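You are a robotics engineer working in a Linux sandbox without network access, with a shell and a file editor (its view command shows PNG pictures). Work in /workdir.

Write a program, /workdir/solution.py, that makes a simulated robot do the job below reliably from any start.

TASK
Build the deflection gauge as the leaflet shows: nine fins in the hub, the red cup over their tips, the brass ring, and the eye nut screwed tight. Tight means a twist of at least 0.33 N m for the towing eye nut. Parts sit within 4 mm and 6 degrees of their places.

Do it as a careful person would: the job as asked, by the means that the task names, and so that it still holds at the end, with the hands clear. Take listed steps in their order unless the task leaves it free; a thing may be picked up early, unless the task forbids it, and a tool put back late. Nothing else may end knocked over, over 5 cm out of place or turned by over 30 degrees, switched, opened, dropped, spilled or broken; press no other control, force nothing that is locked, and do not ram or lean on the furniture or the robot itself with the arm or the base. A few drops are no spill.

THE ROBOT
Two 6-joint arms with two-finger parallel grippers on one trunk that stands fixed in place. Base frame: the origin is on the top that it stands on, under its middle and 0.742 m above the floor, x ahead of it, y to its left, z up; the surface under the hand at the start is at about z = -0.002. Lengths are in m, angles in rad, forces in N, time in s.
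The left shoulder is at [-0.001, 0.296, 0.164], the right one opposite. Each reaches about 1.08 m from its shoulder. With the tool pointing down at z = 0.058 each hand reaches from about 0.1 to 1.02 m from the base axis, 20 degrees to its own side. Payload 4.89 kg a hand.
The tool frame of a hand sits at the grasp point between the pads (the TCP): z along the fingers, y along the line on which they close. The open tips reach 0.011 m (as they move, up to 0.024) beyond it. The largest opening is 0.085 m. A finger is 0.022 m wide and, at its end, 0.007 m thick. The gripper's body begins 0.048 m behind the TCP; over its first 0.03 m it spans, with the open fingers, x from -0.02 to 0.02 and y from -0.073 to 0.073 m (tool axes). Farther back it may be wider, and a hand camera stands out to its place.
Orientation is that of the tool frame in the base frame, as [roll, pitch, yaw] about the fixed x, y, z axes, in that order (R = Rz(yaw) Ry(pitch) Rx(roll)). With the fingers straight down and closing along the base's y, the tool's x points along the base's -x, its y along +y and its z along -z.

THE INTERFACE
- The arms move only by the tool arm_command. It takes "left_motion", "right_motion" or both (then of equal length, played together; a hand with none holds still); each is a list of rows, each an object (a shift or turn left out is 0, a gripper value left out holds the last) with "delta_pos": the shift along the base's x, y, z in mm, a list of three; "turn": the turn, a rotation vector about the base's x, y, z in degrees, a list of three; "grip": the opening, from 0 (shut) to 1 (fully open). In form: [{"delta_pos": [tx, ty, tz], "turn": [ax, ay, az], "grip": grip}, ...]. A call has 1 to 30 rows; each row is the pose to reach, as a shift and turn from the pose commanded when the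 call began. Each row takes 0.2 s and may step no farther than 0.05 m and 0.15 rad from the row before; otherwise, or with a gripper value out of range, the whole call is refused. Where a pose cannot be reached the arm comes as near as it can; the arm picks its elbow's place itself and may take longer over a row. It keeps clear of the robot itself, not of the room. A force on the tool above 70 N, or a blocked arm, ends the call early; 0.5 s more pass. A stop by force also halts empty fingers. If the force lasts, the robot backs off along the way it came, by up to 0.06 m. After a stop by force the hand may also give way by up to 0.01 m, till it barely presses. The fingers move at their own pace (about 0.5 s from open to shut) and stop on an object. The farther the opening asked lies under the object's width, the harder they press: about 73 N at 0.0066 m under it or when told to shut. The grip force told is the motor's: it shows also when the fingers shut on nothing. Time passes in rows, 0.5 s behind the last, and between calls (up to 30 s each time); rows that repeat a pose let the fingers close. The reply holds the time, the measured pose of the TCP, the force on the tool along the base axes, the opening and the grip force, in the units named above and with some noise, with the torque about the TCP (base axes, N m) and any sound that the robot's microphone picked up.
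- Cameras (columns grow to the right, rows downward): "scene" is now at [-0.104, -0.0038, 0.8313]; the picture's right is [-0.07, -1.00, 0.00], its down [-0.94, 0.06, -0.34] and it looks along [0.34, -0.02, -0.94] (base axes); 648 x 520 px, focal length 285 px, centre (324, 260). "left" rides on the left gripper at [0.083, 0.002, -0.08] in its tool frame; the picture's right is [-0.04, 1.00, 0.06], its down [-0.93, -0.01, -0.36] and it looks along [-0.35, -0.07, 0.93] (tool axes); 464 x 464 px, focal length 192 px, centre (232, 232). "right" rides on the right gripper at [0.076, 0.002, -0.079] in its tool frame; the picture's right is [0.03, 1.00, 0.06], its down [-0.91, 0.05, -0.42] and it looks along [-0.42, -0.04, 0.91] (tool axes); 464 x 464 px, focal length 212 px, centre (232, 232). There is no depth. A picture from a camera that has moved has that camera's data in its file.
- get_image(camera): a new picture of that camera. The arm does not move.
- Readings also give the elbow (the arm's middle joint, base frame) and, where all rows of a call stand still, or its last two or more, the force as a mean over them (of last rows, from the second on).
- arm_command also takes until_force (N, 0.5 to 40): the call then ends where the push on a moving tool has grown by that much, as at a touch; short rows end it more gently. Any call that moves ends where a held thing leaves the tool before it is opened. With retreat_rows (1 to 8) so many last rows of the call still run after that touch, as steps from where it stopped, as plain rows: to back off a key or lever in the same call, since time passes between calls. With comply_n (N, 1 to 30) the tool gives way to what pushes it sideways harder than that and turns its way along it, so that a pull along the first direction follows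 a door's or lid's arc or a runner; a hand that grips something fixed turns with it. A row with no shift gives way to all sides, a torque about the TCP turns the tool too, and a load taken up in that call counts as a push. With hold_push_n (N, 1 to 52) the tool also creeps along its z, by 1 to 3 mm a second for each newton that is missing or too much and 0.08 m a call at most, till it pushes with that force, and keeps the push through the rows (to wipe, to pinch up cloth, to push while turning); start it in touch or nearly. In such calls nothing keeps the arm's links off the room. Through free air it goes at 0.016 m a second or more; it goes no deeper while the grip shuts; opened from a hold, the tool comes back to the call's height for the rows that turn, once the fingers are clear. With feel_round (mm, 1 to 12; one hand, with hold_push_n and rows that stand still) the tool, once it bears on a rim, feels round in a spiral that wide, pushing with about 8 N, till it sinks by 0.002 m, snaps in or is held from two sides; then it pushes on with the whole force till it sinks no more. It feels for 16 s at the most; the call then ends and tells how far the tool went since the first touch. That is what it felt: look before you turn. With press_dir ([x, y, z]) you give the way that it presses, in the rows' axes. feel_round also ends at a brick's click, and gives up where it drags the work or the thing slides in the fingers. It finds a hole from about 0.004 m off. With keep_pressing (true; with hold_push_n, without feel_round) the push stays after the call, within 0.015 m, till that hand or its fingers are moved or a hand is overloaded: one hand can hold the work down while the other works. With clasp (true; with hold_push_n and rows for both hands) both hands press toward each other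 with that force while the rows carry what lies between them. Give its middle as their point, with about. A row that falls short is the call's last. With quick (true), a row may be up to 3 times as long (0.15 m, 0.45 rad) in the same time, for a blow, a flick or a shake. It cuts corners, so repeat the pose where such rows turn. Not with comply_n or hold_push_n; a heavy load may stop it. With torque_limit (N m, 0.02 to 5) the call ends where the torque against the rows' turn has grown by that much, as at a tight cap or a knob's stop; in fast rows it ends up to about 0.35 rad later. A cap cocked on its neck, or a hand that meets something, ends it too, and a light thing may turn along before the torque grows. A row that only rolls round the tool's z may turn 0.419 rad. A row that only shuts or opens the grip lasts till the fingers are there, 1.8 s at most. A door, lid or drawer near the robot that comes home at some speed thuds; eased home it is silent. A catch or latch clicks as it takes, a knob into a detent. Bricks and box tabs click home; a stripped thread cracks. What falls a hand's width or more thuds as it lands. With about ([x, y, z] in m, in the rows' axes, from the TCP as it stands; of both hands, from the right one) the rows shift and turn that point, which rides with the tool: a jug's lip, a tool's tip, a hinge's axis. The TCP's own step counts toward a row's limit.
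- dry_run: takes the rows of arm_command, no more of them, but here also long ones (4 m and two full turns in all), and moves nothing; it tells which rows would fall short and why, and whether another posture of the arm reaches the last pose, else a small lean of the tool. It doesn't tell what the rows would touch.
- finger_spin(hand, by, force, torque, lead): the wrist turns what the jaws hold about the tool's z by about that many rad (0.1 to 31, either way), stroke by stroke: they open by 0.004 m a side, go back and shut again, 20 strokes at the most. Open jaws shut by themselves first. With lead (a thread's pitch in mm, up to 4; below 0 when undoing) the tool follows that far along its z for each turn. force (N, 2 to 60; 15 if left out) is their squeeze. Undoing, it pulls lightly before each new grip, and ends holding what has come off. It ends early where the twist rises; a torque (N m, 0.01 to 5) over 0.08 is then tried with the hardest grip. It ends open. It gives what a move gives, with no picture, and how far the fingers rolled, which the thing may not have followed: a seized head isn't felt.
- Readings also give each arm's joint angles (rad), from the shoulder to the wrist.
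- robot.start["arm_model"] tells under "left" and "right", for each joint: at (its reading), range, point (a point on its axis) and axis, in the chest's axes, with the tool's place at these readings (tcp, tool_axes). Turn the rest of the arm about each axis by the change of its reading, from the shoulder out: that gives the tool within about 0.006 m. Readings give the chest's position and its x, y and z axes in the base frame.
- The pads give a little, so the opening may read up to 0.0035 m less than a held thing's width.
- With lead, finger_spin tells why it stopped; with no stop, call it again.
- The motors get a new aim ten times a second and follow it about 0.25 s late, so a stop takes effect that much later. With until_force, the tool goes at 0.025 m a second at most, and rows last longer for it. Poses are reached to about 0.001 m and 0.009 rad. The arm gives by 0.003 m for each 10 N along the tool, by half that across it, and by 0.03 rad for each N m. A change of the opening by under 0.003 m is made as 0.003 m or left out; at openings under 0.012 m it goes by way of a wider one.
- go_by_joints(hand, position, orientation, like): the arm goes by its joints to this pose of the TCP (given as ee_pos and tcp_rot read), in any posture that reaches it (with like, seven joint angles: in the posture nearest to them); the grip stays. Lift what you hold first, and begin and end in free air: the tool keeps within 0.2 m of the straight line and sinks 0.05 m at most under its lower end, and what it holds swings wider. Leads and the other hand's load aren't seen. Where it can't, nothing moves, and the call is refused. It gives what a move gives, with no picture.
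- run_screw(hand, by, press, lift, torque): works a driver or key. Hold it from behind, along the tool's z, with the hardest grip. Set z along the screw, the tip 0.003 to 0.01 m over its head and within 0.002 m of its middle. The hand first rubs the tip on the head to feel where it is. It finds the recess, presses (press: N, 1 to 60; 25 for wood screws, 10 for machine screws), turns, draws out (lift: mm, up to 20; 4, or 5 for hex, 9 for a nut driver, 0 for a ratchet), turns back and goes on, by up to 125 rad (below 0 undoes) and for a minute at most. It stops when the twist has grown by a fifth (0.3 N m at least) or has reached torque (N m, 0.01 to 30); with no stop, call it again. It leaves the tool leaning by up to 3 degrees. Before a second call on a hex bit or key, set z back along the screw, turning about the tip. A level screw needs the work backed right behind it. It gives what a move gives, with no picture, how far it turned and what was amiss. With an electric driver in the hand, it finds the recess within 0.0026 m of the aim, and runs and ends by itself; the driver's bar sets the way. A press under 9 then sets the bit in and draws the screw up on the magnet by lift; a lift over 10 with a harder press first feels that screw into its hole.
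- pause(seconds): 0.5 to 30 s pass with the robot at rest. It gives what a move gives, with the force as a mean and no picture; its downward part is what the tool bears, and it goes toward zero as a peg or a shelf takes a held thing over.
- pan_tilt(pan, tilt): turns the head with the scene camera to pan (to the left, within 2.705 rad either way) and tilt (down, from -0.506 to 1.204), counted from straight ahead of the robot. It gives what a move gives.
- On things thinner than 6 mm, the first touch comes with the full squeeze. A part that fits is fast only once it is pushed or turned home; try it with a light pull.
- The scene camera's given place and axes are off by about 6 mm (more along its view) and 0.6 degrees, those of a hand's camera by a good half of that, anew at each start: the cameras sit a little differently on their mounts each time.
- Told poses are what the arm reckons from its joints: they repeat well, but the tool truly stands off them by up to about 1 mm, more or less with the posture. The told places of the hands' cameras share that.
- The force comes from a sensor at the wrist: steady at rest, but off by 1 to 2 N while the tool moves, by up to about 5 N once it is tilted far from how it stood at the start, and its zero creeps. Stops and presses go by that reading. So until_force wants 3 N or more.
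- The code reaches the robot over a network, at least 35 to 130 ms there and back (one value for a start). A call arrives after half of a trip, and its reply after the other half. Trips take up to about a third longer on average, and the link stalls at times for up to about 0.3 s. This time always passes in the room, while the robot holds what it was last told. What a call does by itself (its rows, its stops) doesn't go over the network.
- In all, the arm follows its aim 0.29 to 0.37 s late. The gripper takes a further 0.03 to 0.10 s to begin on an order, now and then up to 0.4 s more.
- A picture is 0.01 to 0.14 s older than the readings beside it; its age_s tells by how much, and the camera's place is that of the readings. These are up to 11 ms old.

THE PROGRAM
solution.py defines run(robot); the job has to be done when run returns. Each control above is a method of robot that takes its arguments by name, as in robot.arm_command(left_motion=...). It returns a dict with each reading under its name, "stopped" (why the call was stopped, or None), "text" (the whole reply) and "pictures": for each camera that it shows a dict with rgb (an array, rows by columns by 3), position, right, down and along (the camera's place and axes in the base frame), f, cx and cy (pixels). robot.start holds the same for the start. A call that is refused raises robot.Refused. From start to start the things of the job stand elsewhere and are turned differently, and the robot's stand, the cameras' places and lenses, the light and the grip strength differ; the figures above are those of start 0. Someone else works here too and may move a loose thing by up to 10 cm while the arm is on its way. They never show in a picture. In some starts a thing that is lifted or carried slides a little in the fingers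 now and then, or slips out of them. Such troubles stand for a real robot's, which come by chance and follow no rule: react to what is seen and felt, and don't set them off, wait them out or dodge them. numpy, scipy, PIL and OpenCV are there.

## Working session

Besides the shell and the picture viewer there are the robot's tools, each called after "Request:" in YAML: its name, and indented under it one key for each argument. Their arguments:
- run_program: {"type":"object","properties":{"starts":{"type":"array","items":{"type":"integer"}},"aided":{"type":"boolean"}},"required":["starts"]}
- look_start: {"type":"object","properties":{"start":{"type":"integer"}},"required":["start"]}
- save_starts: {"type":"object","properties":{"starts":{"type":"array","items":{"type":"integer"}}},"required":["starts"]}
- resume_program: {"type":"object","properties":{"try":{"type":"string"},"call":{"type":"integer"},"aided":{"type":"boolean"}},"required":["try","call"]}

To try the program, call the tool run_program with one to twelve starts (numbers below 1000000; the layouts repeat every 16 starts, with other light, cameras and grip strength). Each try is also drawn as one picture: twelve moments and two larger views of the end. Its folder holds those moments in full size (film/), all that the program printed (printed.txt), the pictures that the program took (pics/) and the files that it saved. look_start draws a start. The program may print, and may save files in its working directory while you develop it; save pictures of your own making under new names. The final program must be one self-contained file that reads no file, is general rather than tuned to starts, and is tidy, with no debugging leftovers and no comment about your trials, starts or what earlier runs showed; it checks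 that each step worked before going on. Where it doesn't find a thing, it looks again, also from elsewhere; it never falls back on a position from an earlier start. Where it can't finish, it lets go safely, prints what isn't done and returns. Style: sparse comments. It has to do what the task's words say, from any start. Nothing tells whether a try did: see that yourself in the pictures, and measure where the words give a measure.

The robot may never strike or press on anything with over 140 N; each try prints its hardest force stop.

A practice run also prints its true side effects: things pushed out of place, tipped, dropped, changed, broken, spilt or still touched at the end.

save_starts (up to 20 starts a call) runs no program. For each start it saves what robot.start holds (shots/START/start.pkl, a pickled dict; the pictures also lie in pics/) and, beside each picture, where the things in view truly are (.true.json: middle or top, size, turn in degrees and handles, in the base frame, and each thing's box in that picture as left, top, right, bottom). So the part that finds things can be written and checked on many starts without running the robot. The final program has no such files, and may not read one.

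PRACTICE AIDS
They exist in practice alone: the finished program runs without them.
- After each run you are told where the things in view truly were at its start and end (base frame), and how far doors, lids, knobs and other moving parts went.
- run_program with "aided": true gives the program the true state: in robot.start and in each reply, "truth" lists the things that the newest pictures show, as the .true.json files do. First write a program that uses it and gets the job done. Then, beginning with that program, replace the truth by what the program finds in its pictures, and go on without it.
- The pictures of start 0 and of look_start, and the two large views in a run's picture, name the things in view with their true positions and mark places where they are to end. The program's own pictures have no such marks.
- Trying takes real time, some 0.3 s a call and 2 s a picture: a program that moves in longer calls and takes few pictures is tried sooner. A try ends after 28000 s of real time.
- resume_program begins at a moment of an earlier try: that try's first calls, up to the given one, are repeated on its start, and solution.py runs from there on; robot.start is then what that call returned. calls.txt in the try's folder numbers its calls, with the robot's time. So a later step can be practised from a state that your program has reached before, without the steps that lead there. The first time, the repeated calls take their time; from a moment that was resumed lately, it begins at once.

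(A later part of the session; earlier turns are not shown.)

```bash
cd /workdir && cat src/f_things.py src/g_arm.py
```

```text
# ---------------------------------------------------------------- the things and how they can be held

Grasp = collections.namedtuple("Grasp", "T width opening cost")


def pinch(tips, width, play, cost):
    """The grasp that brings the finger tips to a pose."""
    return Grasp(tips @ pose(-Z * finger_reach(width)), width, min(width + play, FULL_OPEN), cost)


def round_grasps(floor, width, pitches=(0, 0.3, -0.3, 0.6, -0.6)):
    """Grasps across an upright cylinder that keep the finger tips above a floor."""
    return [pinch(tool_down(Z * (floor + 0.005 * abs(pitch)), yaw, pitch) @ pose(-X * 0.006 * np.sign(pitch)),
                  width, 0.014, 1.5 * abs(pitch))
            for pitch in pitches for yaw in np.arange(24) * np.pi / 12]


def slab(a, b, depth, half):
    """A block that lies to the left of the edge from a to b, both given as (x, z) in mm."""
    a, b = (np.array([x, 0, z]) * MM for x, z in (a, b))
    inward = np.cross(unit(b - a), Y)
    return block(pose((a + b + inward * depth * MM) / 2, axes_from(b - a, inward)),
                 (np.linalg.norm(b - a) / 2, half * MM, depth * MM / 2))


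class Thing:
    name, shape, body, middle, tint = "", None, (), np.zeros(3), (0.0, 0.0)

    def __init__(self, T, size):
        self.T, self.size, self.seat = T, size, None

    @property
    def centre(self):
        return apply(self.T, self.middle * self.size)

    @property
    def faces(self):
        return faces_of(self.shape, self.T, self.size)

    @property
    def upright(self):
        return self.T[2, 2] > 0.9

    def solids(self):
        return [(grown(frame, self.size) @ inverse(self.T), half * self.size, rim * self.size, is_round)
                for frame, half, rim, is_round in self.body]

    def balls(self, T):
        points = np.vstack([self.shape.edges[:, 0], self.shape.chords[:, 0]])
        points = points[np.unique(np.round(points / 0.014), axis=0, return_index=True)[1]]
        return np.column_stack([apply(T, points * self.size), np.full(len(points), 0.002)])

    def rests(self):
        """For each face that it may lie on: its pose on the bench, and how many headings look different."""
        return [(np.eye(4), 1)]

    def grasps(self):
        """Grasps, in its own frame, with which it can be put in its place."""
        return []

    def passing_grasps(self):
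        """Grasps with which it can only be handed to the other hand."""
        return []


class Leaflet(Thing):
    name, shape = "leaflet", LEAFLET
    body = slab((97.5, 0), (0, 269), 8, 215), slab((0, 269), (-97.5, 0), 8, 215), slab((-50, 0), (50, 0), 130, 215)


class Rack(Thing):
    name, middle = "rack", Z * 0.02

    def __init__(self, T, size, slots):
        super().__init__(T, size)
        self.shape = rack_shape(slots)
        half = self.shape.faces[..., 1].max() / MM
        self.body = slab((-36, 0), (36, 0), 8, half), slab((-28, 0), (22.2, 0), 33, half)


class Hub(Thing):
    name, shape, middle = "hub", HUB, Z * HUB_TOP
    body = drum(0, 0, 0, HUB_TOP, HUB_RADIUS), drum(0, 0, 0, 0.194, 0.0102), drum(0, 0, 0, STUD_TOP, 0.0055)

    def rests(self):
        return [(T, 1) for T in spun(np.eye(4), 4, 2 * np.pi / FINS)]

    def grasps(self):
        return round_grasps(0.171 * self.size, 0.0204 * self.size, (0, 0.3, -0.3))


class Fin(Thing):
    name, shape, middle, tint = "fin", FIN, np.array([0.028, 0, 0.085]), (0.0, 0.2)
    body = (slab((0, 160), (0, 0), 8.1, 2.5), slab((0, 147), (0, 24), 28, 2.5), slab((60, 45), (60, 112), 35, 2.5),
            slab((60, 112), (27, 147), 24, 2.5))

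    def rests(self):
        return [(pose(Z * 0.0025, turn(X * side * np.pi / 2)) @ pose(-self.middle), 36) for side in (-1, 1)]

    def face_grasps(self, x, z, leans):
        return [pinch(tool_down(np.array([x, 0, z]) * self.size, yaw, lean * np.cos(yaw)) @ pose(Z * 0.018),
                      0.005 * self.size, 0.011, 2 * abs(lean - leans[0]) + yaw / 2)
                for lean in leans for yaw in (0, np.pi)]

    def grasps(self):
        return self.face_grasps(0.034, 0.129, (0, 0.2, -0.15, 0.45, 0.75))

    def steadying_grasps(self):
        return self.face_grasps(0.054, 0.098, (1.0, 0.8, 1.2))

    def passing_grasps(self):
        across = [pose(np.array([0.03, 0, z]) * self.size, axes_from(Z * end, Y * side)) @ pose(Z * 0.0012)
                  for z in (0.072, 0.1) for end in (-1, 1) for side in (-1, 1)]
        return [pinch(T, 0.06 * self.size, 0.014, 0) for T in across] + self.face_grasps(0.04, 0.08, (1.6, 1.2, 2.0))


class Cup(Thing):
    name, shape, middle, tint = "red cup", CUP, Z * 0.014, (0.3, 0.0)
    body = drum(0, 0, 0, 0.016, 0.0303), drum(0, 0, 0, 0.0305, 0.0177)
    OVER = pose(Z * 0.0305, turn(X * np.pi))

    def rests(self):
        return [(np.eye(4), 1), (self.OVER, 1)]

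    def grasps(self):
        return round_grasps(0.018 * self.size + 0.002, 0.0354 * self.size)

    def passing_grasps(self):
        return [grasp._replace(T=grown(self.OVER, self.size) @ grasp.T)
                for grasp in round_grasps(0.019 * self.size, 0.0606 * self.size)]


class Ring(Thing):
    name, shape, middle, tint = "brass ring", RING, Z * 0.005, (0.0, -0.3)
    body = [drum(0, 0, 0, 0.01, 0.0186)]

    def grasps(self):
        return round_grasps(0.002, 0.0372 * self.size)


class Nut(Thing):
    name, shape, middle, tint = "eye nut", NUT, Z * 0.0371, (0.0, 0.6)
    body = drum(0, 0, 0, 0.02, 0.0144), block(pose(Z * 0.037), (0.0051, 0.022, 0.022))

    def rests(self):
        return [(pose((-0.0362, 0, 0.0178), turn(Y * 1.792) @ turn(Z * np.pi)), 12), (np.eye(4), 12)]

    def grasps(self):
        return [pinch(tool_down(Z * (0.0207 * self.size + 0.002), yaw), 0.0102 * self.size, 0.02, 0)
                for yaw in (-np.pi / 2, np.pi / 2)]

    def passing_grasps(self):
        collar = pose(Z * (0.0155 * self.size - 0.011))
        return [pinch(collar @ pose(axes=turn(Z * (side + roll)) @ turn(Y * lean) @ axes_from(Z * end, -X)) @ pose(Z * 0.006),
                      0.0288 * self.size, 0.014, abs(roll) + abs(lean) + 0.2 * end)
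                for side in (0, np.pi) for roll in (0, 0.25, -0.25) for lean in (0, 0.3, 0.6, -0.2) for end in (-1, 1)]


def worth_of(fit, thing):
    return fit.score * min(1.0, fit.count / 50) + standing_out(fit, thing.tint)


def find_loose(thing, views, bench, area, others):
    """The best fit of a thing that rests on the bench within an area, and how much it is worth."""
    size, fits = thing.size, []
    solids = [solid for other in others for solid in other.solids()] + TRUNK + FEET["left"] + FEET["right"]
    blockers = np.vstack([other.faces for other in others])
    for rest, headings in thing.rests():
        rest = shifted(grown(rest, size), Z * bench)
        level = Level(views, apply(rest, thing.middle * size)[2], area)
        for T in level.likely(thing.shape, size, spun(rest, headings), 6):
            centre = apply(T, thing.middle * size)
            if solid_distances(centre[None], solids).min() > 0.002:
                near, slack = nearest_views(views, centre, 6), on_bench(pose(centre), 0.002, 0.15)
                fits += [Fit(thing.shape, turned_about(T, centre, Z * yaw), size, slack, near, blockers)
                         for yaw in np.linspace(0, 2 * np.pi, min(headings, 12), endpoint=False)]
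    found = [(fit, worth_of(fit.search((2, 2, 1), 150).refine((2.5, 1.5)), thing)) for fit in fits]
    return max(found, key=lambda entry: entry[1], default=(None, 0.0))


# ---------------------------------------------------------------- moving the arms

class Mishap(Exception):
    """A step that went wrong; another attempt may mend it."""


def eased(hand, a, b):
    """Calls' worth of tool poses that lead from one posture to another, each ending at rest."""
    count = 2
    while count < 29:
        t = np.linspace(0, 1, count + 1)[:, None]
        poses = chain(hand, a + (b - a) * (0.4 * t + 0.6 * t * t * (3 - 2 * t)))[1]
        excess = np.max([np.divide(gap(A, B), (0.046, 0.14)) for A, B in zip(poses, poses[1:])])
        if excess <= 1:
            if max(gap(poses[0], T)[1] for T in poses) > 2.8:
                break
            return [list(poses[1:])]
        count = max(count + 1, int(count * excess))
    return eased(hand, a, (a + b) / 2) + eased(hand, (a + b) / 2, b)


class Arm:
    CAMERA, GAZE = np.array([0.08, 0, -0.08]), unit((-0.2, 0, 1))

    def __init__(self, cell, hand):
        self.cell, self.hand = cell, hand
        self.mount, self.seating = np.eye(4), True
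        self.load = self.hold = self.least_width = None

    @property
    def other(self):
        return self.cell.arms[OTHER[self.hand]]

    def reads(self, name):
        return np.array(self.cell.now[f"{self.hand}_{name}"], float)

    @property
    def tool(self):
        return pose(self.reads("ee_pos"), Rotation.from_euler("xyz", self.reads("tcp_rot")).as_matrix())

    @property
    def joints(self):
        return np.delete(self.reads("joint angles"), 2)

    @property
    def width(self):
        return float(np.clip(self.reads("width"), 0, FULL_OPEN))

    def balls(self, q=None):
        centres, radii = arm_balls(self.hand, self.joints if q is None else q, hand_balls(self.width))
        return np.column_stack([centres[0], radii])

    def carry(self, thing, hold=None):
        self.load, self.hold, self.least_width = thing, hold, 0.5 * self.width
        if thing:
            thing.T = self.tool @ hold

    def space(self, opening=None, skip=(), load=None, hold=None, alone=False):
        """The room for this arm; alone leaves out the other arm, which can step aside."""
        load, hold, other = load or self.load, self.hold if hold is None else hold, self.other
        balls = hand_balls(self.width if opening is None else opening)
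        if load and load not in skip:
            balls = np.vstack([balls, load.balls(hold)])
        robot = [] if alone else arm_solids(other.hand, other.joints, other.width)
        return Space(self.hand, balls, self.cell.room([load, *skip]), robot)

    def rows(self, poses, opening=None):
        start, rows, last = self.tool, [], np.zeros(3)
        for T in poses:
            vector = turn_vector(T[:3, :3] @ start[:3, :3].T)
            turns = vector + np.array([[-1], [0], [1]]) * 2 * np.pi * unit(vector)
            last = turns[np.linalg.norm(turns - last, axis=1).argmin()]
            rows.append({"delta_pos": ((T - start)[:3, 3] / MM).tolist(), "turn": np.degrees(last).tolist()})
            if opening is not None:
                rows[-1]["grip"] = float(np.clip(opening / FULL_OPEN, 0, 1))
        return {f"{self.hand}_motion": rows}

    def play(self, poses, opening=None, **options):
        """Leads the tool through poses; tells whether it got to their end without a stop."""
        self.cell.now = self.cell.robot.arm_command(**self.rows([*poses, poses[-1]], opening), **options)
        for arm in self.cell.arms.values():
            if arm.load:
                thing, thing.T = arm.load, arm.tool @ arm.hold
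                if arm.width < arm.least_width:
                    arm.carry(None)
                    self.cell.things.remove(thing)
                    raise Mishap(f"the {thing.name} slipped out of the fingers")
        return not self.cell.now["stopped"]

    def move(self, T, step=0.02, **options):
        distance, angle = gap(self.tool, T)
        return self.play(line(self.tool, T, max(step, distance / 28), max(0.1, angle / 28)), **options)

    def shift(self, by, step=0.02, **options):
        return self.move(shifted(self.tool, by), step, **options)

    def grip(self, opening):
        if abs(opening - self.width) > 0.002:
            self.play([self.tool] * 3, opening)

    def can_follow(self, poses):
        some = poses[::-1][::int(np.ceil(len(poses) / 30))][::-1]
        try:
            return "every row" in self.cell.robot.dry_run(**self.rows(some))["text"]
        except self.cell.robot.Refused:
            return False

    def travel(self, q, onward=()):
        """Goes to a posture by a free way, if there is one and the onward poses can follow."""
        corners = self.space().path(self.joints, q, self.cell.rng)
        if corners is None:
            return False
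        calls = [poses for a, b in zip(corners, corners[1:]) for poses in eased(self.hand, a, b)]
        if not self.can_follow([*itertools.chain(*calls), *onward]):
            return False
        self.follow(calls)
        return True

    def follow(self, calls):
        for poses in calls:
            if not self.play(line(self.tool, poses[0], 0.045, 0.14) + poses[1:]) or gap(self.tool, poses[-1])[0] > 0.008:
                raise Mishap(f"the {self.hand} arm was held up on its way")

    def reach(self, poses, opening=None):
        """Goes to the first of some poses, with the other arm out of the way of them all."""
        space = self.space(opening, alone=True)
        rows = space.straight(poses)
        if rows is None or not self.can_swing(rows[0, 0]):
            return False
        if not self.other.load and not self.other.make_room(*arm_balls(self.hand, rows, space.tool_balls)):
            return False
        if not self.travel(rows[0], poses[1:]):
            return False
        if opening is not None:
            self.grip(opening)
        return True

    def can_swing(self, to):
        """Whether the low shoulder clears the things on the bench while the first joint turns to an angle."""
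        rows = np.tile(self.joints, (int(abs(to - self.joints[0]) / 0.08) + 2, 1))
        rows[:, 0] = np.linspace(rows[0, 0], to, len(rows))
        centres, radii = arm_balls(self.hand, rows, np.zeros((0, 4)))
        gaps = (solid_distances(centres[:, :5], self.cell.room([self.load])) - radii[:5, None]).min((1, 2))
        return gaps.min() >= min(0.006, gaps[0] - 0.001)

    def make_room(self, centres, radii):
        """Steps away from where the other arm's balls will be."""
        def clearance(q):
            return min((solid_distances(centres, arm_solids(self.hand, q, self.width)) - radii[:, None]).min(), 0.08)

        now, space = self.joints, self.space()
        if clearance(now) > 0.05:
            return True
        rests = [np.array([q1, q2, q3, q2 + q3, np.pi / 2, 0.9 * now[5]])
                 for q1 in (now[0], *np.arange(-1.2, 1.7, 0.2)) if self.can_swing(q1)
                 for q2, q3 in ((-0.6, 2.0), (-0.3, 1.5), (-0.6, 1.6), (0, 1.1), (-0.4, 1.0))]
        rests = [q for q in rests if clearance(q) > max(clearance(now) + 0.005, 0.012) and space.leeway(q) > 0.008]
        rests.sort(key=lambda q: joint_travel(q, now) - 30 * clearance(q))
        return any(self.travel(q) for q in rests[:5]) or clearance(now) > 0.012

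    def picture(self):
        picture = self.cell.robot.get_image(camera=self.hand)["pictures"][self.hand]
        return View(picture, self.hand, self.mount, np.vstack([self.balls(), self.other.balls()]))

    def look(self, point, distances, merit, skip=()):
        """A view of a point from a direction of high merit, or None if there is no free place for it."""
        space, now, options = self.space(), self.joints, []
        screens = self.cell.room(skip)[1:] + space.robot
        for rise, out, distance in itertools.product((0.15, 0.5, 0.85, 1.2), spokes(10)[1:], distances):
            back = np.cos(rise) * out + np.sin(rise) * Z
            if merit(back) > 0 and solid_distances(point + np.arange(0.04, distance, 0.01)[:, None] * back, screens).min() > 0.008:
                for roll in spokes(8)[1:]:
                    R = axes_from(Z, -back) @ axes_from(roll, Z) @ axes_from(X, self.GAZE).T
                    q = joints_for(self.hand, pose(point + back * distance - R @ self.CAMERA, R))
                    if q is not None:
                        options.append((0.5 * joint_travel(q, now) + 4 * distance - 2 * merit(back), q))
        options.sort(key=lambda option: option[0])
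        free = (q for _, q in options if space.leeway(q) > 0.015 and self.can_swing(q[0]) and self.sees(q, point))
        return self.picture() if any(self.travel(q) for q in itertools.islice(free, 4)) else None

    def sees(self, q, point):
        eye = apply(tool_at(self.hand, q), self.CAMERA)
        rays = unit(point + spokes(4) * 0.015 - eye)
        return ball_ranges(eye, rays, np.vstack([self.balls(q), FIXED_BALLS])).min() > np.linalg.norm(point - eye)
```

```bash
cd /workdir && cat src/h_cell.py src/i_job.py
```

```text
# ---------------------------------------------------------------- what is where

def lookout(hand, q1, out, target, roll):
    """A posture with the given first joint whose camera looks from high up toward a target."""
    ahead, side = np.array([np.cos(q1), np.sin(q1), 0]), np.array([-np.sin(q1), np.cos(q1), 0])
    wrist = (SHOULDER * (1, 1, 0) + SIDE_STEP * side + out * ahead + (HIGH + HAND) * Z) * MIRROR[hand]
    lean = np.cross(-Z, unit(target - wrist))
    z = turn(unit(lean) * min(np.arcsin(np.linalg.norm(lean)), 0.6)) @ -Z
    q = joints_for(hand, pose((*(wrist + HAND * z)[:2], HIGH), axes_from(-ahead * MIRROR[hand], z)))
    return None if q is None else np.append(q[:5], roll)


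HIGH = 0.35


class Cell:
    """The robot and what it knows of the bench."""

    def __init__(self, robot):
        self.robot, self.now, self.rng = robot, robot.start, np.random.default_rng(0)
        self.arms = {hand: Arm(self, hand) for hand in HANDS}
        self.bench, self.things = -0.005, []
        self.hub, self.fins, self.cup, self.ring, self.nut = None, [], None, None, None

    def room(self, skip=()):
        solids = [solid for thing in self.things if thing not in skip for solid in thing.solids()]
        return [block(pose(Z * (self.bench - 0.05)), (2, 2, 0.05))] + BOUNDS + solids

    def fold(self):
        """Lifts both hands high and draws them in, without sweeping the shoulders over the bench."""
        for arm in self.arms.values():
            arm.shift(Z * max(0.0, HIGH - arm.tool[2, 3]), 0.03, opening=0.016)
        for arm in self.arms.values():
            q, usual = arm.joints, joints_for(arm.hand, arm.tool)
            folded = np.array([q[0], -0.6, 2.0, 1.4, np.pi / 2, np.clip(q[5], -2.9, 2.9)])
            if usual is not None and np.abs(usual - q).max() < 0.1 and q[0] < 1.1:
                arm.follow(eased(arm.hand, q, folded))
                continue
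            for folded[0] in (q[0], min(q[0], 1.0)):
                T = tool_at(arm.hand, folded)
                self.now = self.robot.go_by_joints(
                    hand=arm.hand, position=T[:3, 3].tolist(), like=np.insert(folded, 2, 0).tolist(),
                    orientation=Rotation.from_matrix(T[:3, :3]).as_euler("xyz").tolist())

    def look_round(self, arm):
        views, q1 = [], arm.joints[0]
        rolls = np.linspace(2.6, -2.6, 7) * (1 if arm.joints[5] > 0 else -1)
        for roll, out, y in zip(rolls, (0.25, 0.5, 0.25, 0.38, 0.25, 0.5, 0.25), (-0.25, -0.25, 0, 0.25, -0.3, 0, 0.2)):
            for more in (0, 0.04, -0.05, 0.08, -0.1):
                q = lookout(arm.hand, q1, out + more, (0.17, y, 0) * MIRROR[arm.hand], roll)
                if q is not None and abs(q[1]) < 0.7 and arm.space().leeway(np.linspace(arm.joints, q, 20)) > 0.015:
                    calls = eased(arm.hand, arm.joints, q)
                    arm.follow(calls[:-1] + [calls[-1] + calls[-1][-1:]])
                    views.append(arm.picture())
                    break
        return views

    def survey(self):
        self.fold()
        views, self.things = [], []
        for least_q1 in (-np.pi, 0.3, 0.9):
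            heights = []
            for arm in self.arms.values():
                if arm.joints[0] < least_q1:
                    arm.travel(np.array([least_q1, -0.5, 1.9, 1.4, np.pi / 2, arm.joints[5]]))
                views += self.look_round(arm)
                heights.append(calibrate([view for view in views if view.hand == arm.hand], self.bench))
            self.bench = np.average([z for z, _ in heights], weights=[matches + 1 for _, matches in heights])
            hub, leaflet = find_hub(views, self.bench), find_leaflet(views, *bare_bench(views, self.bench))
            size = hub.size if hub.score > 0.35 else 0.96
            racks = find_racks(views, self.bench, size)
            self.hub, self.fins = Hub(hub.T, size), [Fin(fit.T, size) for rack in racks for fit in rack[1:]]
            self.things = [Rack(rack[0].T, size, len(rack) - 1) for rack in racks] + self.fins
            self.things += [Leaflet(leaflet.T, leaflet.size)] * int(leaflet.score > 0.18) + [self.hub] * int(hub.score > 0.35)
            if self.hub in self.things and len(self.fins) >= FINS:
                break
        else:
            raise Mishap("the hub or some of the fins are nowhere to be seen")
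        self.cup, self.ring, self.nut = (kind(pose((0.1, 0, self.bench)), size) for kind in (Cup, Ring, Nut))
        for part in [part for part in (self.cup, self.ring, self.nut) if not self.find(part, views, BENCH_AREA)]:
            self.search(part)

    def look(self, point, distances, merit, skip=()):
        for arm in sorted(self.arms.values(), key=lambda arm: (bool(arm.load), np.linalg.norm(arm.tool[:3, 3] - point))):
            view = arm.look(point, distances, merit, skip)
            if view:
                return view
        return None

    def look_about(self, point, count, distances, least_rise, skip=()):
        """Views of a point from several sides."""
        def merit(back):
            return min([0.8] + [np.linalg.norm(back - unit(view.eye - point)) for view in views]) * (back[2] > least_rise)

        views = []
        for _ in range(count):
            views += filter(None, [self.look(point, distances, merit, skip)])
        return views

    def find(self, thing, views, area):
        others = [other for other in self.things if other is not thing and (thing is not self.hub or other.seat is None)]
        fit, worth = find_loose(thing, views, self.bench, area, others)
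        if fit:
            self.put(thing, fit.T)
        if worth > 0.4:
            self.things.append(thing)
        return worth > 0.4

    def search(self, thing):
        """Looks for a thing where it was last, then all over the bench."""
        last, views = np.append(thing.centre[:2], self.bench), []
        spots = [np.array([x, y, self.bench]) for x in (0.03, 0.26) for y in (-0.3, -0.12, 0.12, 0.3)]
        for spot in [last] + sorted(spots, key=lambda spot: np.linalg.norm(spot - last)):
            views = views[-3:] + self.look_about(spot + Z * 0.04, 3 if spot is last else 2, (0.24, 0.32, 0.4), 0.7)
            if views and self.find(thing, views, spot[:2] + [[-0.2], [0.2]]):
                self.things.remove(thing)
                close = self.look_about(thing.centre, 2, (0.18, 0.24, 0.32), 0.7)
                if close and self.find(thing, close, thing.centre[:2] + [[-0.11], [0.11]]):
                    return
        raise Mishap(f"the {thing.name} is nowhere to be seen")

    def put(self, thing, T):
        thing.T = T
        for part in self.things:
            if part.seat is not None:
                part.T = self.hub.T @ part.seat

    def fit(self, thing, slack, views, shape=None):
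        blockers = np.vstack([other.faces for other in self.things if other is not thing])
        return Fit(shape or thing.shape, thing.T, thing.size, slack, views, blockers)

    def sight(self, thing, view):
        """Brings a thing's pose up to date from one close view; tells whether the thing is there."""
        if any(arm.load is thing for arm in self.arms.values()):
            fit = self.fit(thing, Slack(pose(thing.centre), 0.0015, 0.03), [view])
        elif thing is self.hub:
            fit = self.fit(thing, on_bench(thing.T, 0.003, 0.08), [view], HUB_BASE)
        elif isinstance(thing, Fin) and thing.upright:
            fit = self.fit(thing, in_slot(thing.T, thing.size, 0.02), [view])
        else:
            fit = self.fit(thing, on_bench(pose(thing.centre), 0.003, 0.1), [view])
        there = worth_of(fit.search((4, 2, 1)).refine(), thing) > 0.35
        if there:
            self.put(thing, fit.T)
        return there

    def lose(self, thing):
        self.things.remove(thing)
        raise Mishap(f"the {thing.name} is no longer where it was")


# ---------------------------------------------------------------- the job

def way_in(T):
    """The tool's poses on its way to a grasp."""
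    return [T @ pose(-Z * back) for back in (0.07, 0.045, 0.02, 0.0)]


def way_out(thing):
    """The shift that takes a thing out of its slot or off the bench."""
    return 0.05 * (thing.T[:3, 2] if thing.upright else Z)


def tightness(space, poses):
    """A cost that grows as the arm's way through the poses gets narrower or nearer to its limits."""
    rows = space.straight(poses)
    leeway = -1.0 if rows is None else space.leeway(rows)
    if leeway < 0.001:
        return np.inf
    out = np.hypot(*(chain("right", rows)[0][:, 3, :2] - SHOULDER[:2]).T).min()
    limit = np.minimum(rows - JOINT_LOW, JOINT_HIGH - rows).min()
    return 150 * max(0.0, 0.01 - leeway) + 20 * max(0.0, 0.22 - out) + 5 * max(0.0, 0.15 - limit)


def in_pad_plane(T):
    """What is left of a small offset in the tool's frame once the pads have shut."""
    return pose(T[:3, 3] * (1, 0, 1), turn(turn_vector(T[:3, :3]) * Y))


class Job(Cell):
    POKES = np.array([(0, 0), (7, 0), (-7, 0), (0, 6), (0, -6), (14, 0), (-14, 0), (8, 6), (-8, -6), (8, -6), (-8, 6)]) * 1e-4

    def seats(self, part):
        """Poses on the hub where the part may go next, each with a cost."""
        if not isinstance(part, Fin):
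            height = {self.cup: CUP_SEAT, self.ring: RING_SEAT, self.nut: NUT_SEAT}[part]
            return [(0.0, T) for T in spun(pose(Z * height * part.size), 16)]
        slots = [grown(seat, part.size) for seat in HUB_SEATS]
        filled = [any(fin.seat is not None and np.allclose(fin.seat, T) for fin in self.fins) for T in slots]
        return [(0.0 if filled[k - 1] or not any(filled) else 3.0 if filled[(k + 1) % FINS] else 6.0, slots[k])
                for k in range(FINS) if not filled[k]]

    def way_down(self, part, hold, seat):
        """The tool's poses on the way to a seat: well clear of it, just above its mouth, and home."""
        if isinstance(part, Fin):
            shifts = (0.018, 0, 0.07), (0, 0, SLOT_DEPTH * part.size + 0.005), (0, 0, 0)
        else:
            mouth = STUD_TOP * part.size - seat[2, 3]
            shifts = Z * (mouth + 0.03), Z * (mouth + 0.004), Z * 0
        return [self.hub.T @ seat @ pose(shift) @ inverse(hold) for shift in shifts]

    def ways_to_seat(self, arm, part, hold, opening):
        space = arm.space(opening, [part], alone=True)
        loaded = arm.space(opening, [self.hub] + self.seated(), part, hold, alone=True)
        options = []
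        for cost, seat in self.seats(part):
            poses = self.way_down(part, hold, seat)
            cost += tightness(space, poses)
            if cost < np.inf and tightness(loaded, poses) < np.inf:
                q = joints_for(arm.hand, poses[0])
                unwound = abs(q[5] * MIRROR[arm.hand][1] + 2.7) if part is self.nut else 0.0
                options += [(cost + unwound + 0.2 * joint_travel(q, arm.joints), seat)] * int(arm.can_swing(q[0]))
        return sorted(options, key=lambda option: option[0])

    def seated(self):
        return [thing for thing in self.things if thing.seat is not None]

    def ways_to_grip(self, thing, grasps, arms, lift):
        options = []
        for arm in arms:
            spaces = {opening: arm.space(opening, [thing], alone=not arm.other.load) for _, _, opening, _ in grasps}
            for grasp in grasps:
                poses = way_in(thing.T @ grasp.T)
                cost = grasp.cost + tightness(spaces[grasp.opening], poses + [shifted(poses[-1], lift)])
                if cost < np.inf:
                    q = joints_for(arm.hand, poses[0])
                    options += [(cost + 0.3 * joint_travel(q, arm.joints), arm, thing, grasp)] * int(arm.can_swing(q[0]))
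        return sorted(options, key=lambda option: option[0])

    def take(self, arm, thing, grasp):
        """Goes over a thing, looks at it once more and shuts the fingers on it; False if there is no way to it."""
        if not arm.reach(way_in(thing.T @ grasp.T), grasp.opening):
            return False
        before, seen = thing.T, thing if thing.seat is None else self.hub
        if not self.sight(seen, arm.picture()) and arm.other.load is not thing:
            self.lose(seen)
        if gap(before @ grasp.T, thing.T @ grasp.T)[0] > 0.006:
            raise Mishap(f"the {thing.name} has shifted")
        poses = way_in(thing.T @ grasp.T)
        arm.move(poses[1], 0.01)
        if arm.move(poses[-1], 0.005, until_force=5):
            arm.grip(0.0)
            if abs(arm.width - grasp.width) < 0.0025:
                arm.carry(thing, in_pad_plane(inverse(arm.tool) @ poses[-1]) @ inverse(grasp.T))
                return True
            arm.grip(grasp.opening)
        arm.move(poses[0], 0.01)
        raise Mishap(f"the fingers did not get hold of the {thing.name}")

    def let_go(self, arm, play=0.012):
        arm.carry(None)
        arm.grip(arm.width + play)
        arm.move(way_in(arm.tool)[0], 0.01)

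    def meeting(self, giver, part, hold, opening):
        """A pose of the part in the air and a grasp with which the other hand can take it over and seat it."""
        taker, given, best = giver.other, hand_balls(opening), (np.inf, None)

        def apart(grasp):
            taking = hand_balls(grasp.opening)
            between = apply(hold @ grasp.T, taking[:, :3])[:, None] - given[:, :3]
            return (np.linalg.norm(between, axis=-1) - taking[:, 3:] - given[:, 3]).min()

        grasps = sorted((grasp for grasp in part.grasps() if apart(grasp) > 0.001), key=lambda grasp: grasp.cost)[:8]
        grasps = [grasp for grasp in grasps if self.ways_to_seat(taker, part, inverse(grasp.T), grasp.opening)]
        giving = giver.space(opening, load=part, hold=hold, alone=True)
        for grasp in itertools.islice(itertools.cycle(grasps), 300):
            a, b = inverse(hold)[:3, 2], grasp.T[:3, 2]
            R = axes_from(-Z, Y * MIRROR[giver.hand]) @ axes_from(a + b + self.rng.normal(0, 0.1, 3), a - b).T
            T = pose(self.rng.uniform((0.12, -0.25, 0.1), (0.34, 0.25, 0.42)), turn(self.rng.normal(0, 0.35, 3)) @ R)
            poses = way_in(T @ inverse(hold))
            cost = tightness(giving, poses) + T[2, 3]
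            if cost < best[0]:
                q = joints_for(giver.hand, poses[-1])
                taking = Space(taker.hand, hand_balls(grasp.opening), giving.room, arm_solids(giver.hand, q, opening)[:-2])
                cost += tightness(taking, way_in(T @ grasp.T))
                if cost < best[0]:
                    cost += 30 * max(0.0, 0.03 - min(giving.leeway(q), taking.leeway(joints_for(taker.hand, T @ grasp.T))))
                    best = min(best, (cost, (T, grasp)), key=lambda option: option[0])
        return best[1]

    def hand_over(self, giver):
        part = giver.load
        for _ in range(4):
            meeting = self.meeting(giver, part, giver.hold, giver.width + 0.012)
            if meeting and giver.reach(way_in(meeting[0] @ inverse(giver.hold))[::-1]):
                self.measure_hold(giver, giver.picture(), 0.003, 0.003, 0.06)
                if self.take(giver.other, part, meeting[1]):
                    self.let_go(giver)
                    return giver.other
        raise Mishap(f"the {part.name} cannot be passed to the other hand")

    def fetch(self, parts):
        """Picks up one of the parts, unless one is held already, and gives the arm that can seat it."""
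        arm = next((arm for arm in self.arms.values() if arm.load in parts), None) or self.pick_up(parts)
        return arm if self.ways_to_seat(arm, arm.load, arm.hold, arm.width + 0.012) and arm.seating else self.hand_over(arm)

    def pick_up(self, parts):
        for seating in (True, False):
            options = []
            for part in parts:
                grasps = part.grasps() if seating else part.passing_grasps()
                far = 5 * min(np.linalg.norm((part.centre - self.hub.centre)[:2]), 0.2)
                for cost, arm, _, grasp in self.ways_to_grip(part, grasps, self.arms.values(), way_out(part))[:24 // len(parts) + 3]:
                    ways = self.ways_to_seat(arm, part, inverse(grasp.T), grasp.opening) if seating else [(0.0,)]
                    options += [(cost + far + way[0], arm, part, grasp) for way in ways[:1]]
            for _, arm, part, grasp in sorted(options, key=lambda option: option[0])[:12]:
                if (seating or self.meeting(arm, part, inverse(grasp.T), grasp.opening)) and self.take(arm, part, grasp):
                    arm.seating, arm.other.seating = seating, True
                    arm.shift(way_out(part), 0.008)
                    return arm
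        raise Mishap(f"no hand can get at the {parts[0].name}")

    def measure_hold(self, arm, view, across, along, tilt):
        """Finds out how the load sits between the pads."""
        slack = Slack(arm.tool @ pose(Z * 0.006), (across, 0.0003 if view.hand == arm.hand else 0.001, along), (0.002, tilt, 0.002))
        fit = self.fit(arm.load, slack, [view])
        fit = fit.search().refine() if tilt > 0.01 else fit.refine((2.5, 1.5))
        if fit.score > 0.25:
            change = inverse(arm.tool) @ fit.T @ inverse(arm.hold)
            arm.carry(arm.load, (change if tilt <= 0.01 else in_pad_plane(change)) @ arm.hold)

    def bring(self, arm, doubtful):
        """Takes the load over its seat and aligns it there by eye; gives the seat."""
        part = arm.load
        if doubtful:
            across = arm.tool[:3, 1]
            view = arm.other.look(part.centre, (0.17, 0.22, 0.3), lambda back: abs(back @ across) - 0.55, [part])
            self.measure_hold(arm, view or arm.picture(), 0.004, 0.004, 0.06)
        for _, seat in self.ways_to_seat(arm, part, arm.hold, arm.width + 0.012)[:4]:
            if arm.reach(self.way_down(part, arm.hold, seat)):
                view = arm.picture()
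                if not self.sight(self.hub, view):
                    self.lose(self.hub)
                self.measure_hold(arm, view, 0.001, 0.0003, 0.002)
                return seat
        raise Mishap(f"there is no free way to the hub with the {part.name}")

    def lower(self, arm, home, heights, force):
        """Lowers the tool through heights above a pose till it bears; gives the height at which it did."""
        if arm.move(shifted(home, Z * heights[0]), 0.005, until_force=4):
            arm.play([shifted(home, Z * height) for height in heights], until_force=force)
        return arm.tool[2, 3] - home[2, 3]

    def seat_part(self, parts, push_home):
        arm = self.fetch(parts)
        for attempt in range(3):
            seat = self.bring(arm, attempt > 0)
            clear, mouth, home = self.way_down(arm.load, arm.hold, seat)
            if push_home(arm, home, mouth[2, 3] - home[2, 3], attempt):
                arm.load.seat = seat
                return arm
            arm.shift(Z * max(0.003, mouth[2, 3] - arm.tool[2, 3]), 0.005)
            arm.move(clear, 0.01)
        raise Mishap(f"the {arm.load.name} does not go into its place")

    def poke_fin(self, arm, home, mouth, attempt):
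        heights = np.concatenate([mouth - MM * np.arange(10), np.linspace(mouth - 0.012, 0.003, 5), 0.002 - MM * np.arange(13)])
        for offset in self.POKES[:len(self.POKES) if attempt else 1]:
            height = self.lower(arm, shifted(home, arm.load.T[:3, :2] @ offset), heights, 3.5)
            if height < mouth - 0.011 or height > mouth:
                return height < 0.003 and bool(self.now["stopped"])
            arm.shift(Z * 0.005, 0.005)
        return False

    def slide_on(self, arm, home, mouth, depth):
        """Lowers a round part over the shaft, giving way to where the shaft pushes it, till it is within depth of home."""
        free, height = arm.reads("contact_force"), mouth
        for _ in range(6):
            height = self.lower(arm, home, np.linspace(height, depth - 0.009, int(min((height - depth) / MM + 9, 28))), 5)
            if height < depth or height > mouth:
                return height < depth
            push = (arm.reads("contact_force") - free) * (1, 1, 0)
            home, height = shifted(home, unit(push) * min(0.0003 * np.linalg.norm(push), 0.0008)), height + 0.002
            arm.shift(Z * 0.003, 0.003)
        return False

    def set_fin(self):
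        self.let_go(self.seat_part([fin for fin in self.fins if fin.seat is None], self.poke_fin))

    def set_round(self, part):
        self.let_go(self.seat_part([part], lambda arm, home, mouth, _: self.slide_on(arm, home, mouth, 0.0018)))

    def roll(self, arm, angle, step, **options):
        """Turns the tool about the shaft; clockwise from above for an angle over zero."""
        axis, count = self.nut.T[:3, 3], int(np.ceil(abs(angle) / step))
        return arm.play([turned_about(arm.tool, axis, -Z * angle * k / count) for k in range(1, count + 1)], **options)

    def start_nut(self):
        depth = (STUD_TOP - NUT_SEAT) * self.nut.size - 0.002
        arm = self.seat_part([self.nut], lambda arm, home, mouth, _: self.slide_on(arm, home, mouth, depth))
        self.nut.seat = None

    def place_hub(self):
        """Moves the hub a little if the fins and hands would have no room around it."""
        hub, size = self.hub, self.hub.size
        others = [thing for thing in self.things if thing is not hub and thing.seat is None]
        fixed = TRUNK + FEET["left"] + FEET["right"] + [s for thing in others if isinstance(thing, Leaflet) for s in thing.solids()]
        loose = [solid for thing in others for solid in thing.solids()]
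        hands = [drum(*part.centre[:2], 0, 0.15, 0.06) for part in (self.cup, self.ring, self.nut) if part in others]
        around = np.vstack([spokes(18) * out + Z * up for out, up in (
            (0.075 * size, 0.06 * size), (0.075 * size + 0.012, 0.125 * size), (0.05 * size + 0.1, 0.143 * size + 0.09),
            (0.05 * size + 0.118, 0.143 * size + 0.16))])
        base, start, options = spokes(18) * HUB_RADIUS * size + Z * 0.008, hub.T[:3, 3], []
        for place in [start, *level_grid((0.13, -0.16), (0.27, 0.161), 0.01, start[2]).reshape(-1, 3)]:
            gaps = solid_distances(np.linspace(start, place, 12)[:, None] + base, fixed + loose).min((1, 2))
            if gaps.min() >= min(gaps[0] - 0.001, 0.006):
                lack = [max(0.0, need - solid_distances(place + around, solids).min())
                        for solids, need in ((fixed, 0.025), (loose + hands, 0.012))]
                cost = 30 * lack[0] + 6 * lack[1] + 3 * max(0.0, abs(place[1]) - 0.1) + np.linalg.norm(place - start)
                options.append((cost + 0.1 * (place is not start), place - start))
        for _, shift in sorted(options, key=lambda option: option[0])[:10]:
            if not shift.any():
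                return
            for _, arm, _, grasp in self.ways_to_grip(hub, hub.grasps(), self.arms.values(), Z * 0.01)[:30]:
                T = hub.T @ grasp.T
                poses = line(T, shifted(T, shift), 0.015) + way_in(shifted(T, shift))[::-1]
                if tightness(arm.space(grasp.opening, [hub], alone=True), poses) < 1 and self.take(arm, hub, grasp):
                    try:
                        arm.shift(Z * 0.011, 0.003)
                        arm.shift(shift, 0.005, until_force=10)
                        arm.shift(-Z * 0.02, 0.0015, until_force=15)
                    finally:
                        self.put(hub, flat_pose(*hub.T[:2, 3], start[2], yaw_of(hub.T)))
                        self.let_go(arm, 0.02)
                    return

    def attempt(self, step):
        for left in range(5, -1, -1):
            try:
                for part in [self.hub, *self.fins, self.cup, self.ring, self.nut]:
                    if part not in self.things:
                        self.search(part)
                return step()
            except Mishap as mishap:
                if not left:
                    raise
                print(f"Trying again: {mishap}.")

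    def steps(self):
        return [("making room around the hub", self.place_hub),
                *((f"fin {k + 1}", self.set_fin) for k in range(FINS)),
                ("the red cup", lambda: self.set_round(self.cup)),
                ("the brass ring", lambda: self.set_round(self.ring)),
                ("starting the eye nut", self.start_nut)]


def run(robot):
    job = Job(robot)
    job.survey()
    for _, step in job.steps():
        job.attempt(step)
```

```bash
cd /workdir && ls runs/016_start1 runs/016_start1/film; grep -n "STEP" runs/016_start1/log.txt; awk '/STEP fin 5/{f=1} f' runs/016_start1/log.txt | cut -c1-200 | head -60
```

```text
runs/016_start1:
calls.txt
film
film.png
log.txt
pics
pics.pkl
printed.txt
solution.py
state.pkl

runs/016_start1/film:
00_0s.png
01_27s.png
02_50s.png
03_95s.png
04_120s.png
05_153s.png
06_184s.png
07_233s.png
08_294s.png
09_370s.png
10_438s.png
11_521s.png
5:  32   62.5 STEP making room around the hub cpu 29
8:  44  111.5 STEP fin 1 cpu 30
14:  62  144.6 STEP fin 2 cpu 32
20:  80  178.0 STEP fin 3 cpu 34
31: 109  232.9 STEP fin 4 cpu 36
37: 125  265.3 STEP fin 5 cpu 37
123: 309  520.8 FAILED =(k,snapshot(job)); CTX['tag']=name; log('STEP',name,'cpu %.0f'%(time.process_time()-t0)); job.attempt(step)
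 125  265.3 STEP fin 5 cpu 37
 132  280.8   sight fin True pic 25 score 0.63 n 87 [ 0.3 -0.3 -0. ] [0.1 0.1 0. ] TRUE-own [ 0.7 -0.5 -0.2] tilt 0/0
 135  287.1  take right fin True cost 0.40 [0.1923 0.283  0.0913] w 5.3/5.1 F [ 0.4 -0.5  0.9] 46.5
 143  304.1   sight hub True pic 26 score 0.68 n 112 [-0.1  0.3 -0. ] [0.  0.  0.6] TRUE-own [-0.3 -0.3 -0.7] tilt 0/0
 143  304.1   hold right by right pic 26 score 0.49 n 64 [-0.1 -0.4  0. ] [-0.  0. -0.] TRUE-own [  0.3   0.1 -23.6] tilt 1/0
 144  306.3   lower 49.3 stop True F [-0.1 -0.4  0.8] M [ 3.6 -0.1 -2. ]
 150  315.0   look left [0.1936 0.2098 0.1828]
 150  315.0   hold right by left pic 27 score 0.26 n 89 [1.5 0.  1.9] [ 0.  -0.6 -0. ] TRUE-own [  0.1  -0.  -26.2] tilt 1/0
 155  321.0   sight hub True pic 28 score 0.66 n 118 [-0.1 -0.2 -0. ] [ 0.   0.  -0.1] TRUE-own [-0.2 -0.1 -0.7] tilt 0/0
 155  321.0   hold right by right pic 28 score 0.46 n 61 [ 0.2 -0.3 -0.1] [-0. -0. -0.] TRUE-own [ -0.3   0.4 -26.6] tilt 0/0
 156  323.1   lower 51.5 stop True F [ 0.4 -0.5  1.6] M [-2.2  9.2  0. ]
 161  329.9   look left [0.194  0.2096 0.1825]
 161  329.9   hold right by left pic 29 score 0.24 n 88 [0. 0. 0.] [0. 0. 0.] TRUE-own [ -0.7   0.8 -26. ] tilt 0/0
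 166  336.0   sight hub True pic 30 score 0.67 n 113 [ 0.3 -0.2 -0. ] [ 0.   0.  -0.4] TRUE-own [-0.5  0.  -0.6] tilt 0/0
 166  336.0   hold right by right pic 30 score 0.50 n 63 [-0.1  0.   0. ] [ 0. -0. -0.] TRUE-own [ -0.7   0.8 -26. ] tilt 0/0
 167  338.1   lower 51.7 stop True F [ 0.1 -0.1  1.8] M [-3.6  0.1 -1. ]
Trying again: the fin does not go into its place.
 172  342.2   sight hub True pic 31 score 0.66 n 118 [-0.3  0.  -0. ] [ 0.   0.  -0.1] TRUE-own [-0.2 -0.  -0.6] tilt 0/0
 172  342.2   hold right by right pic 31 score 0.51 n 62 [ 0.2  0.1 -0.1] [ 0.1 -0.  -0. ] TRUE-own [ -0.    0.4 -26.4] tilt 0/0
 173  344.4   lower 51.4 stop True F [-0.2 -0.6  2.2] M [-2.8  0.6 -1. ]
 178  351.1   look left [0.1945 0.21   0.184 ]
 178  351.1   hold right by left pic 32 score 0.21 n 76 [0. 0. 0.] [0. 0. 0.] TRUE-own [ -0.2   0.6 -26.4] tilt 0/0
 183  357.1   sight hub True pic 33 score 0.66 n 125 [-0. -0. -0.] [0.  0.  0.4] TRUE-own [-0.2 -0.  -0.6] tilt 0/0
 183  357.1   hold right by right pic 33 score 0.51 n 60 [-0.1  0.   0. ] [ 0. -0. -0.] TRUE-own [ -0.4   0.4 -25.6] tilt 0/0
 184  359.3   lower 51.7 stop True F [ 0.3 -0.3  1.7] M [ 6.6 -2.9 -1. ]
 189  366.0   look left [0.1943 0.2083 0.1834]
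 189  366.0   hold right by left pic 34 score 0.19 n 77 [0. 0. 0.] [0. 0. 0.] TRUE-own [ -0.5   0.5 -25.6] tilt 0/0
 194  372.0   sight hub True pic 35 score 0.68 n 115 [-0.1 -0.2 -0. ] [ 0.   0.  -0.3] TRUE-own [-0.   0.2 -0.5] tilt 0/0
 194  372.0   hold right by right pic 35 score 0.51 n 61 [-0.   0.2  0. ] [ 0. -0. -0.] TRUE-own [ -0.2   0.5 -25.8] tilt 0/0
 195  374.2   lower 51.4 stop True F [0.3 0.3 2.2] M [ 2.6  5.2 -1. ]
Trying again: the fin does not go into its place.
 200  378.4   sight hub True pic 36 score 0.66 n 114 [ 0.4  0.2 -0. ] [0. 0. 0.] TRUE-own [-0.4  0.  -0.5] tilt 0/0
 200  378.4   hold right by right pic 36 score 0.50 n 61 [ 0.  -0.1 -0. ] [ 0. -0. -0.] TRUE-own [ -0.7   0.9 -26.4] tilt 0/0
 201  380.5   lower 51.6 stop True F [ 0.1 -0.3  2. ] M [-1.9  1.1 -0. ]
 206  387.2   look left [0.1949 0.2091 0.1825]
 206  387.2   hold right by left pic 37 score 0.21 n 67 [0. 0. 0.] [0. 0. 0.] TRUE-own [ -1.    0.7 -26.5] tilt 0/0
 211  393.4   sight hub True pic 38 score 0.67 n 123 [-0.3  0.1 -0. ] [0.  0.  0.2] TRUE-own [-0.1 -0.1 -0.5] tilt 0/0
 211  393.4   hold right by right pic 38 score 0.53 n 62 [ 0.1  0.  -0. ] [ 0. -0. -0.] TRUE-own [ -0.4   1.1 -26.3] tilt 0/0
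 212  395.5   lower 51.5 stop True F [ 0.1 -0.3  2.1] M [-1.3  3.9  1. ]
 217  402.2   look left [0.1944 0.2083 0.1828]
 217  402.2   hold right by left pic 39 score 0.20 n 79 [0. 0. 0.] [ 0. -0. -0.] TRUE-own [ -0.1   0.7 -26.1] tilt 0/0
 222  408.2   sight hub True pic 40 score 0.70 n 114 [-0.1 -0.3 -0. ] [ 0.   0.  -0.2] TRUE-own [-0.   0.3 -0.5] tilt 0/0
 222  408.2   hold right by right pic 40 score 0.51 n 61 [-0.2  0.1  0.1] [ 0. -0. -0.] TRUE-own [ -0.7   0.6 -26. ] tilt 0/0
 223  410.3   lower 51.5 stop True F [-0.2 -0.5  1.6] M [11.   7.  -1.9]
Trying again: the fin does not go into its place.
 228  414.4   sight hub True pic 41 score 0.66 n 125 [ 0.1  0.3 -0. ] [0.  0.  0.2] TRUE-own [-0.1 -0.  -0.4] tilt 0/0
 228  414.4   hold right by right pic 41 score 0.55 n 62 [ 0.2 -0.2 -0. ] [-0. -0.  0.] TRUE-own [ -0.6   0.3 -25.6] tilt 0/0
 229  416.5   lower 51.7 stop True F [0.4 0.  1.9] M [ 2.2 -3.4  0. ]
 234  423.3   look left [0.1953 0.2086 0.1827]
 234  423.3   hold right by left pic 42 score 0.17 n 81 [0. 0. 0.] [ 0. -0. -0.] TRUE-own [ -0.6   0.6 -26. ] tilt 0/0
 239  429.3   sight hub True pic 43 score 0.69 n 115 [ 0.2 -0.1 -0. ] [ 0.   0.  -0.2] TRUE-own [-0.3  0.1 -0.4] tilt 0/0
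 239  429.3   hold right by right pic 43 score 0.55 n 61 [ 0.1 -0.1 -0. ] [ 0. -0. -0.] TRUE-own [ -0.8   0.6 -25.9] tilt 0/0
 240  431.4   lower 51.8 stop True F [ 0.5 -0.4  2.8] M [5.8 0.2 1. ]
 245  438.2   look left [0.1946 0.2089 0.1838]
 245  438.2   hold right by left pic 44 score 0.21 n 76 [0. 0. 0.] [ 0. -0. -0.] TRUE-own [ -0.7   0.2 -26.4] tilt 0/0
 250  444.1   sight hub True pic 45 score 0.66 n 120 [ 0.1 -0.2 -0. ] [0.  0.  0.1] TRUE-own [-0.3  0.3 -0.4] tilt 0/0
 250  444.1   hold right by right pic 45 score 0.53 n 62 [-0.4  0.1  0.1] [ 0. -0.  0.] TRUE-own [  0.3   0.4 -25.7] tilt 0/0
 251  446.3   lower 51.9 stop True F [0.7 0.6 1.9] M [-1.9  4.7  1. ]
Trying again: the fin does not go into its place.
 256  450.4   sight hub True pic 46 score 0.65 n 125 [-0.  -0.1 -0. ] [ 0.   0.  -0.1] TRUE-own [-0.3  0.4 -0.4] tilt 0/0
```

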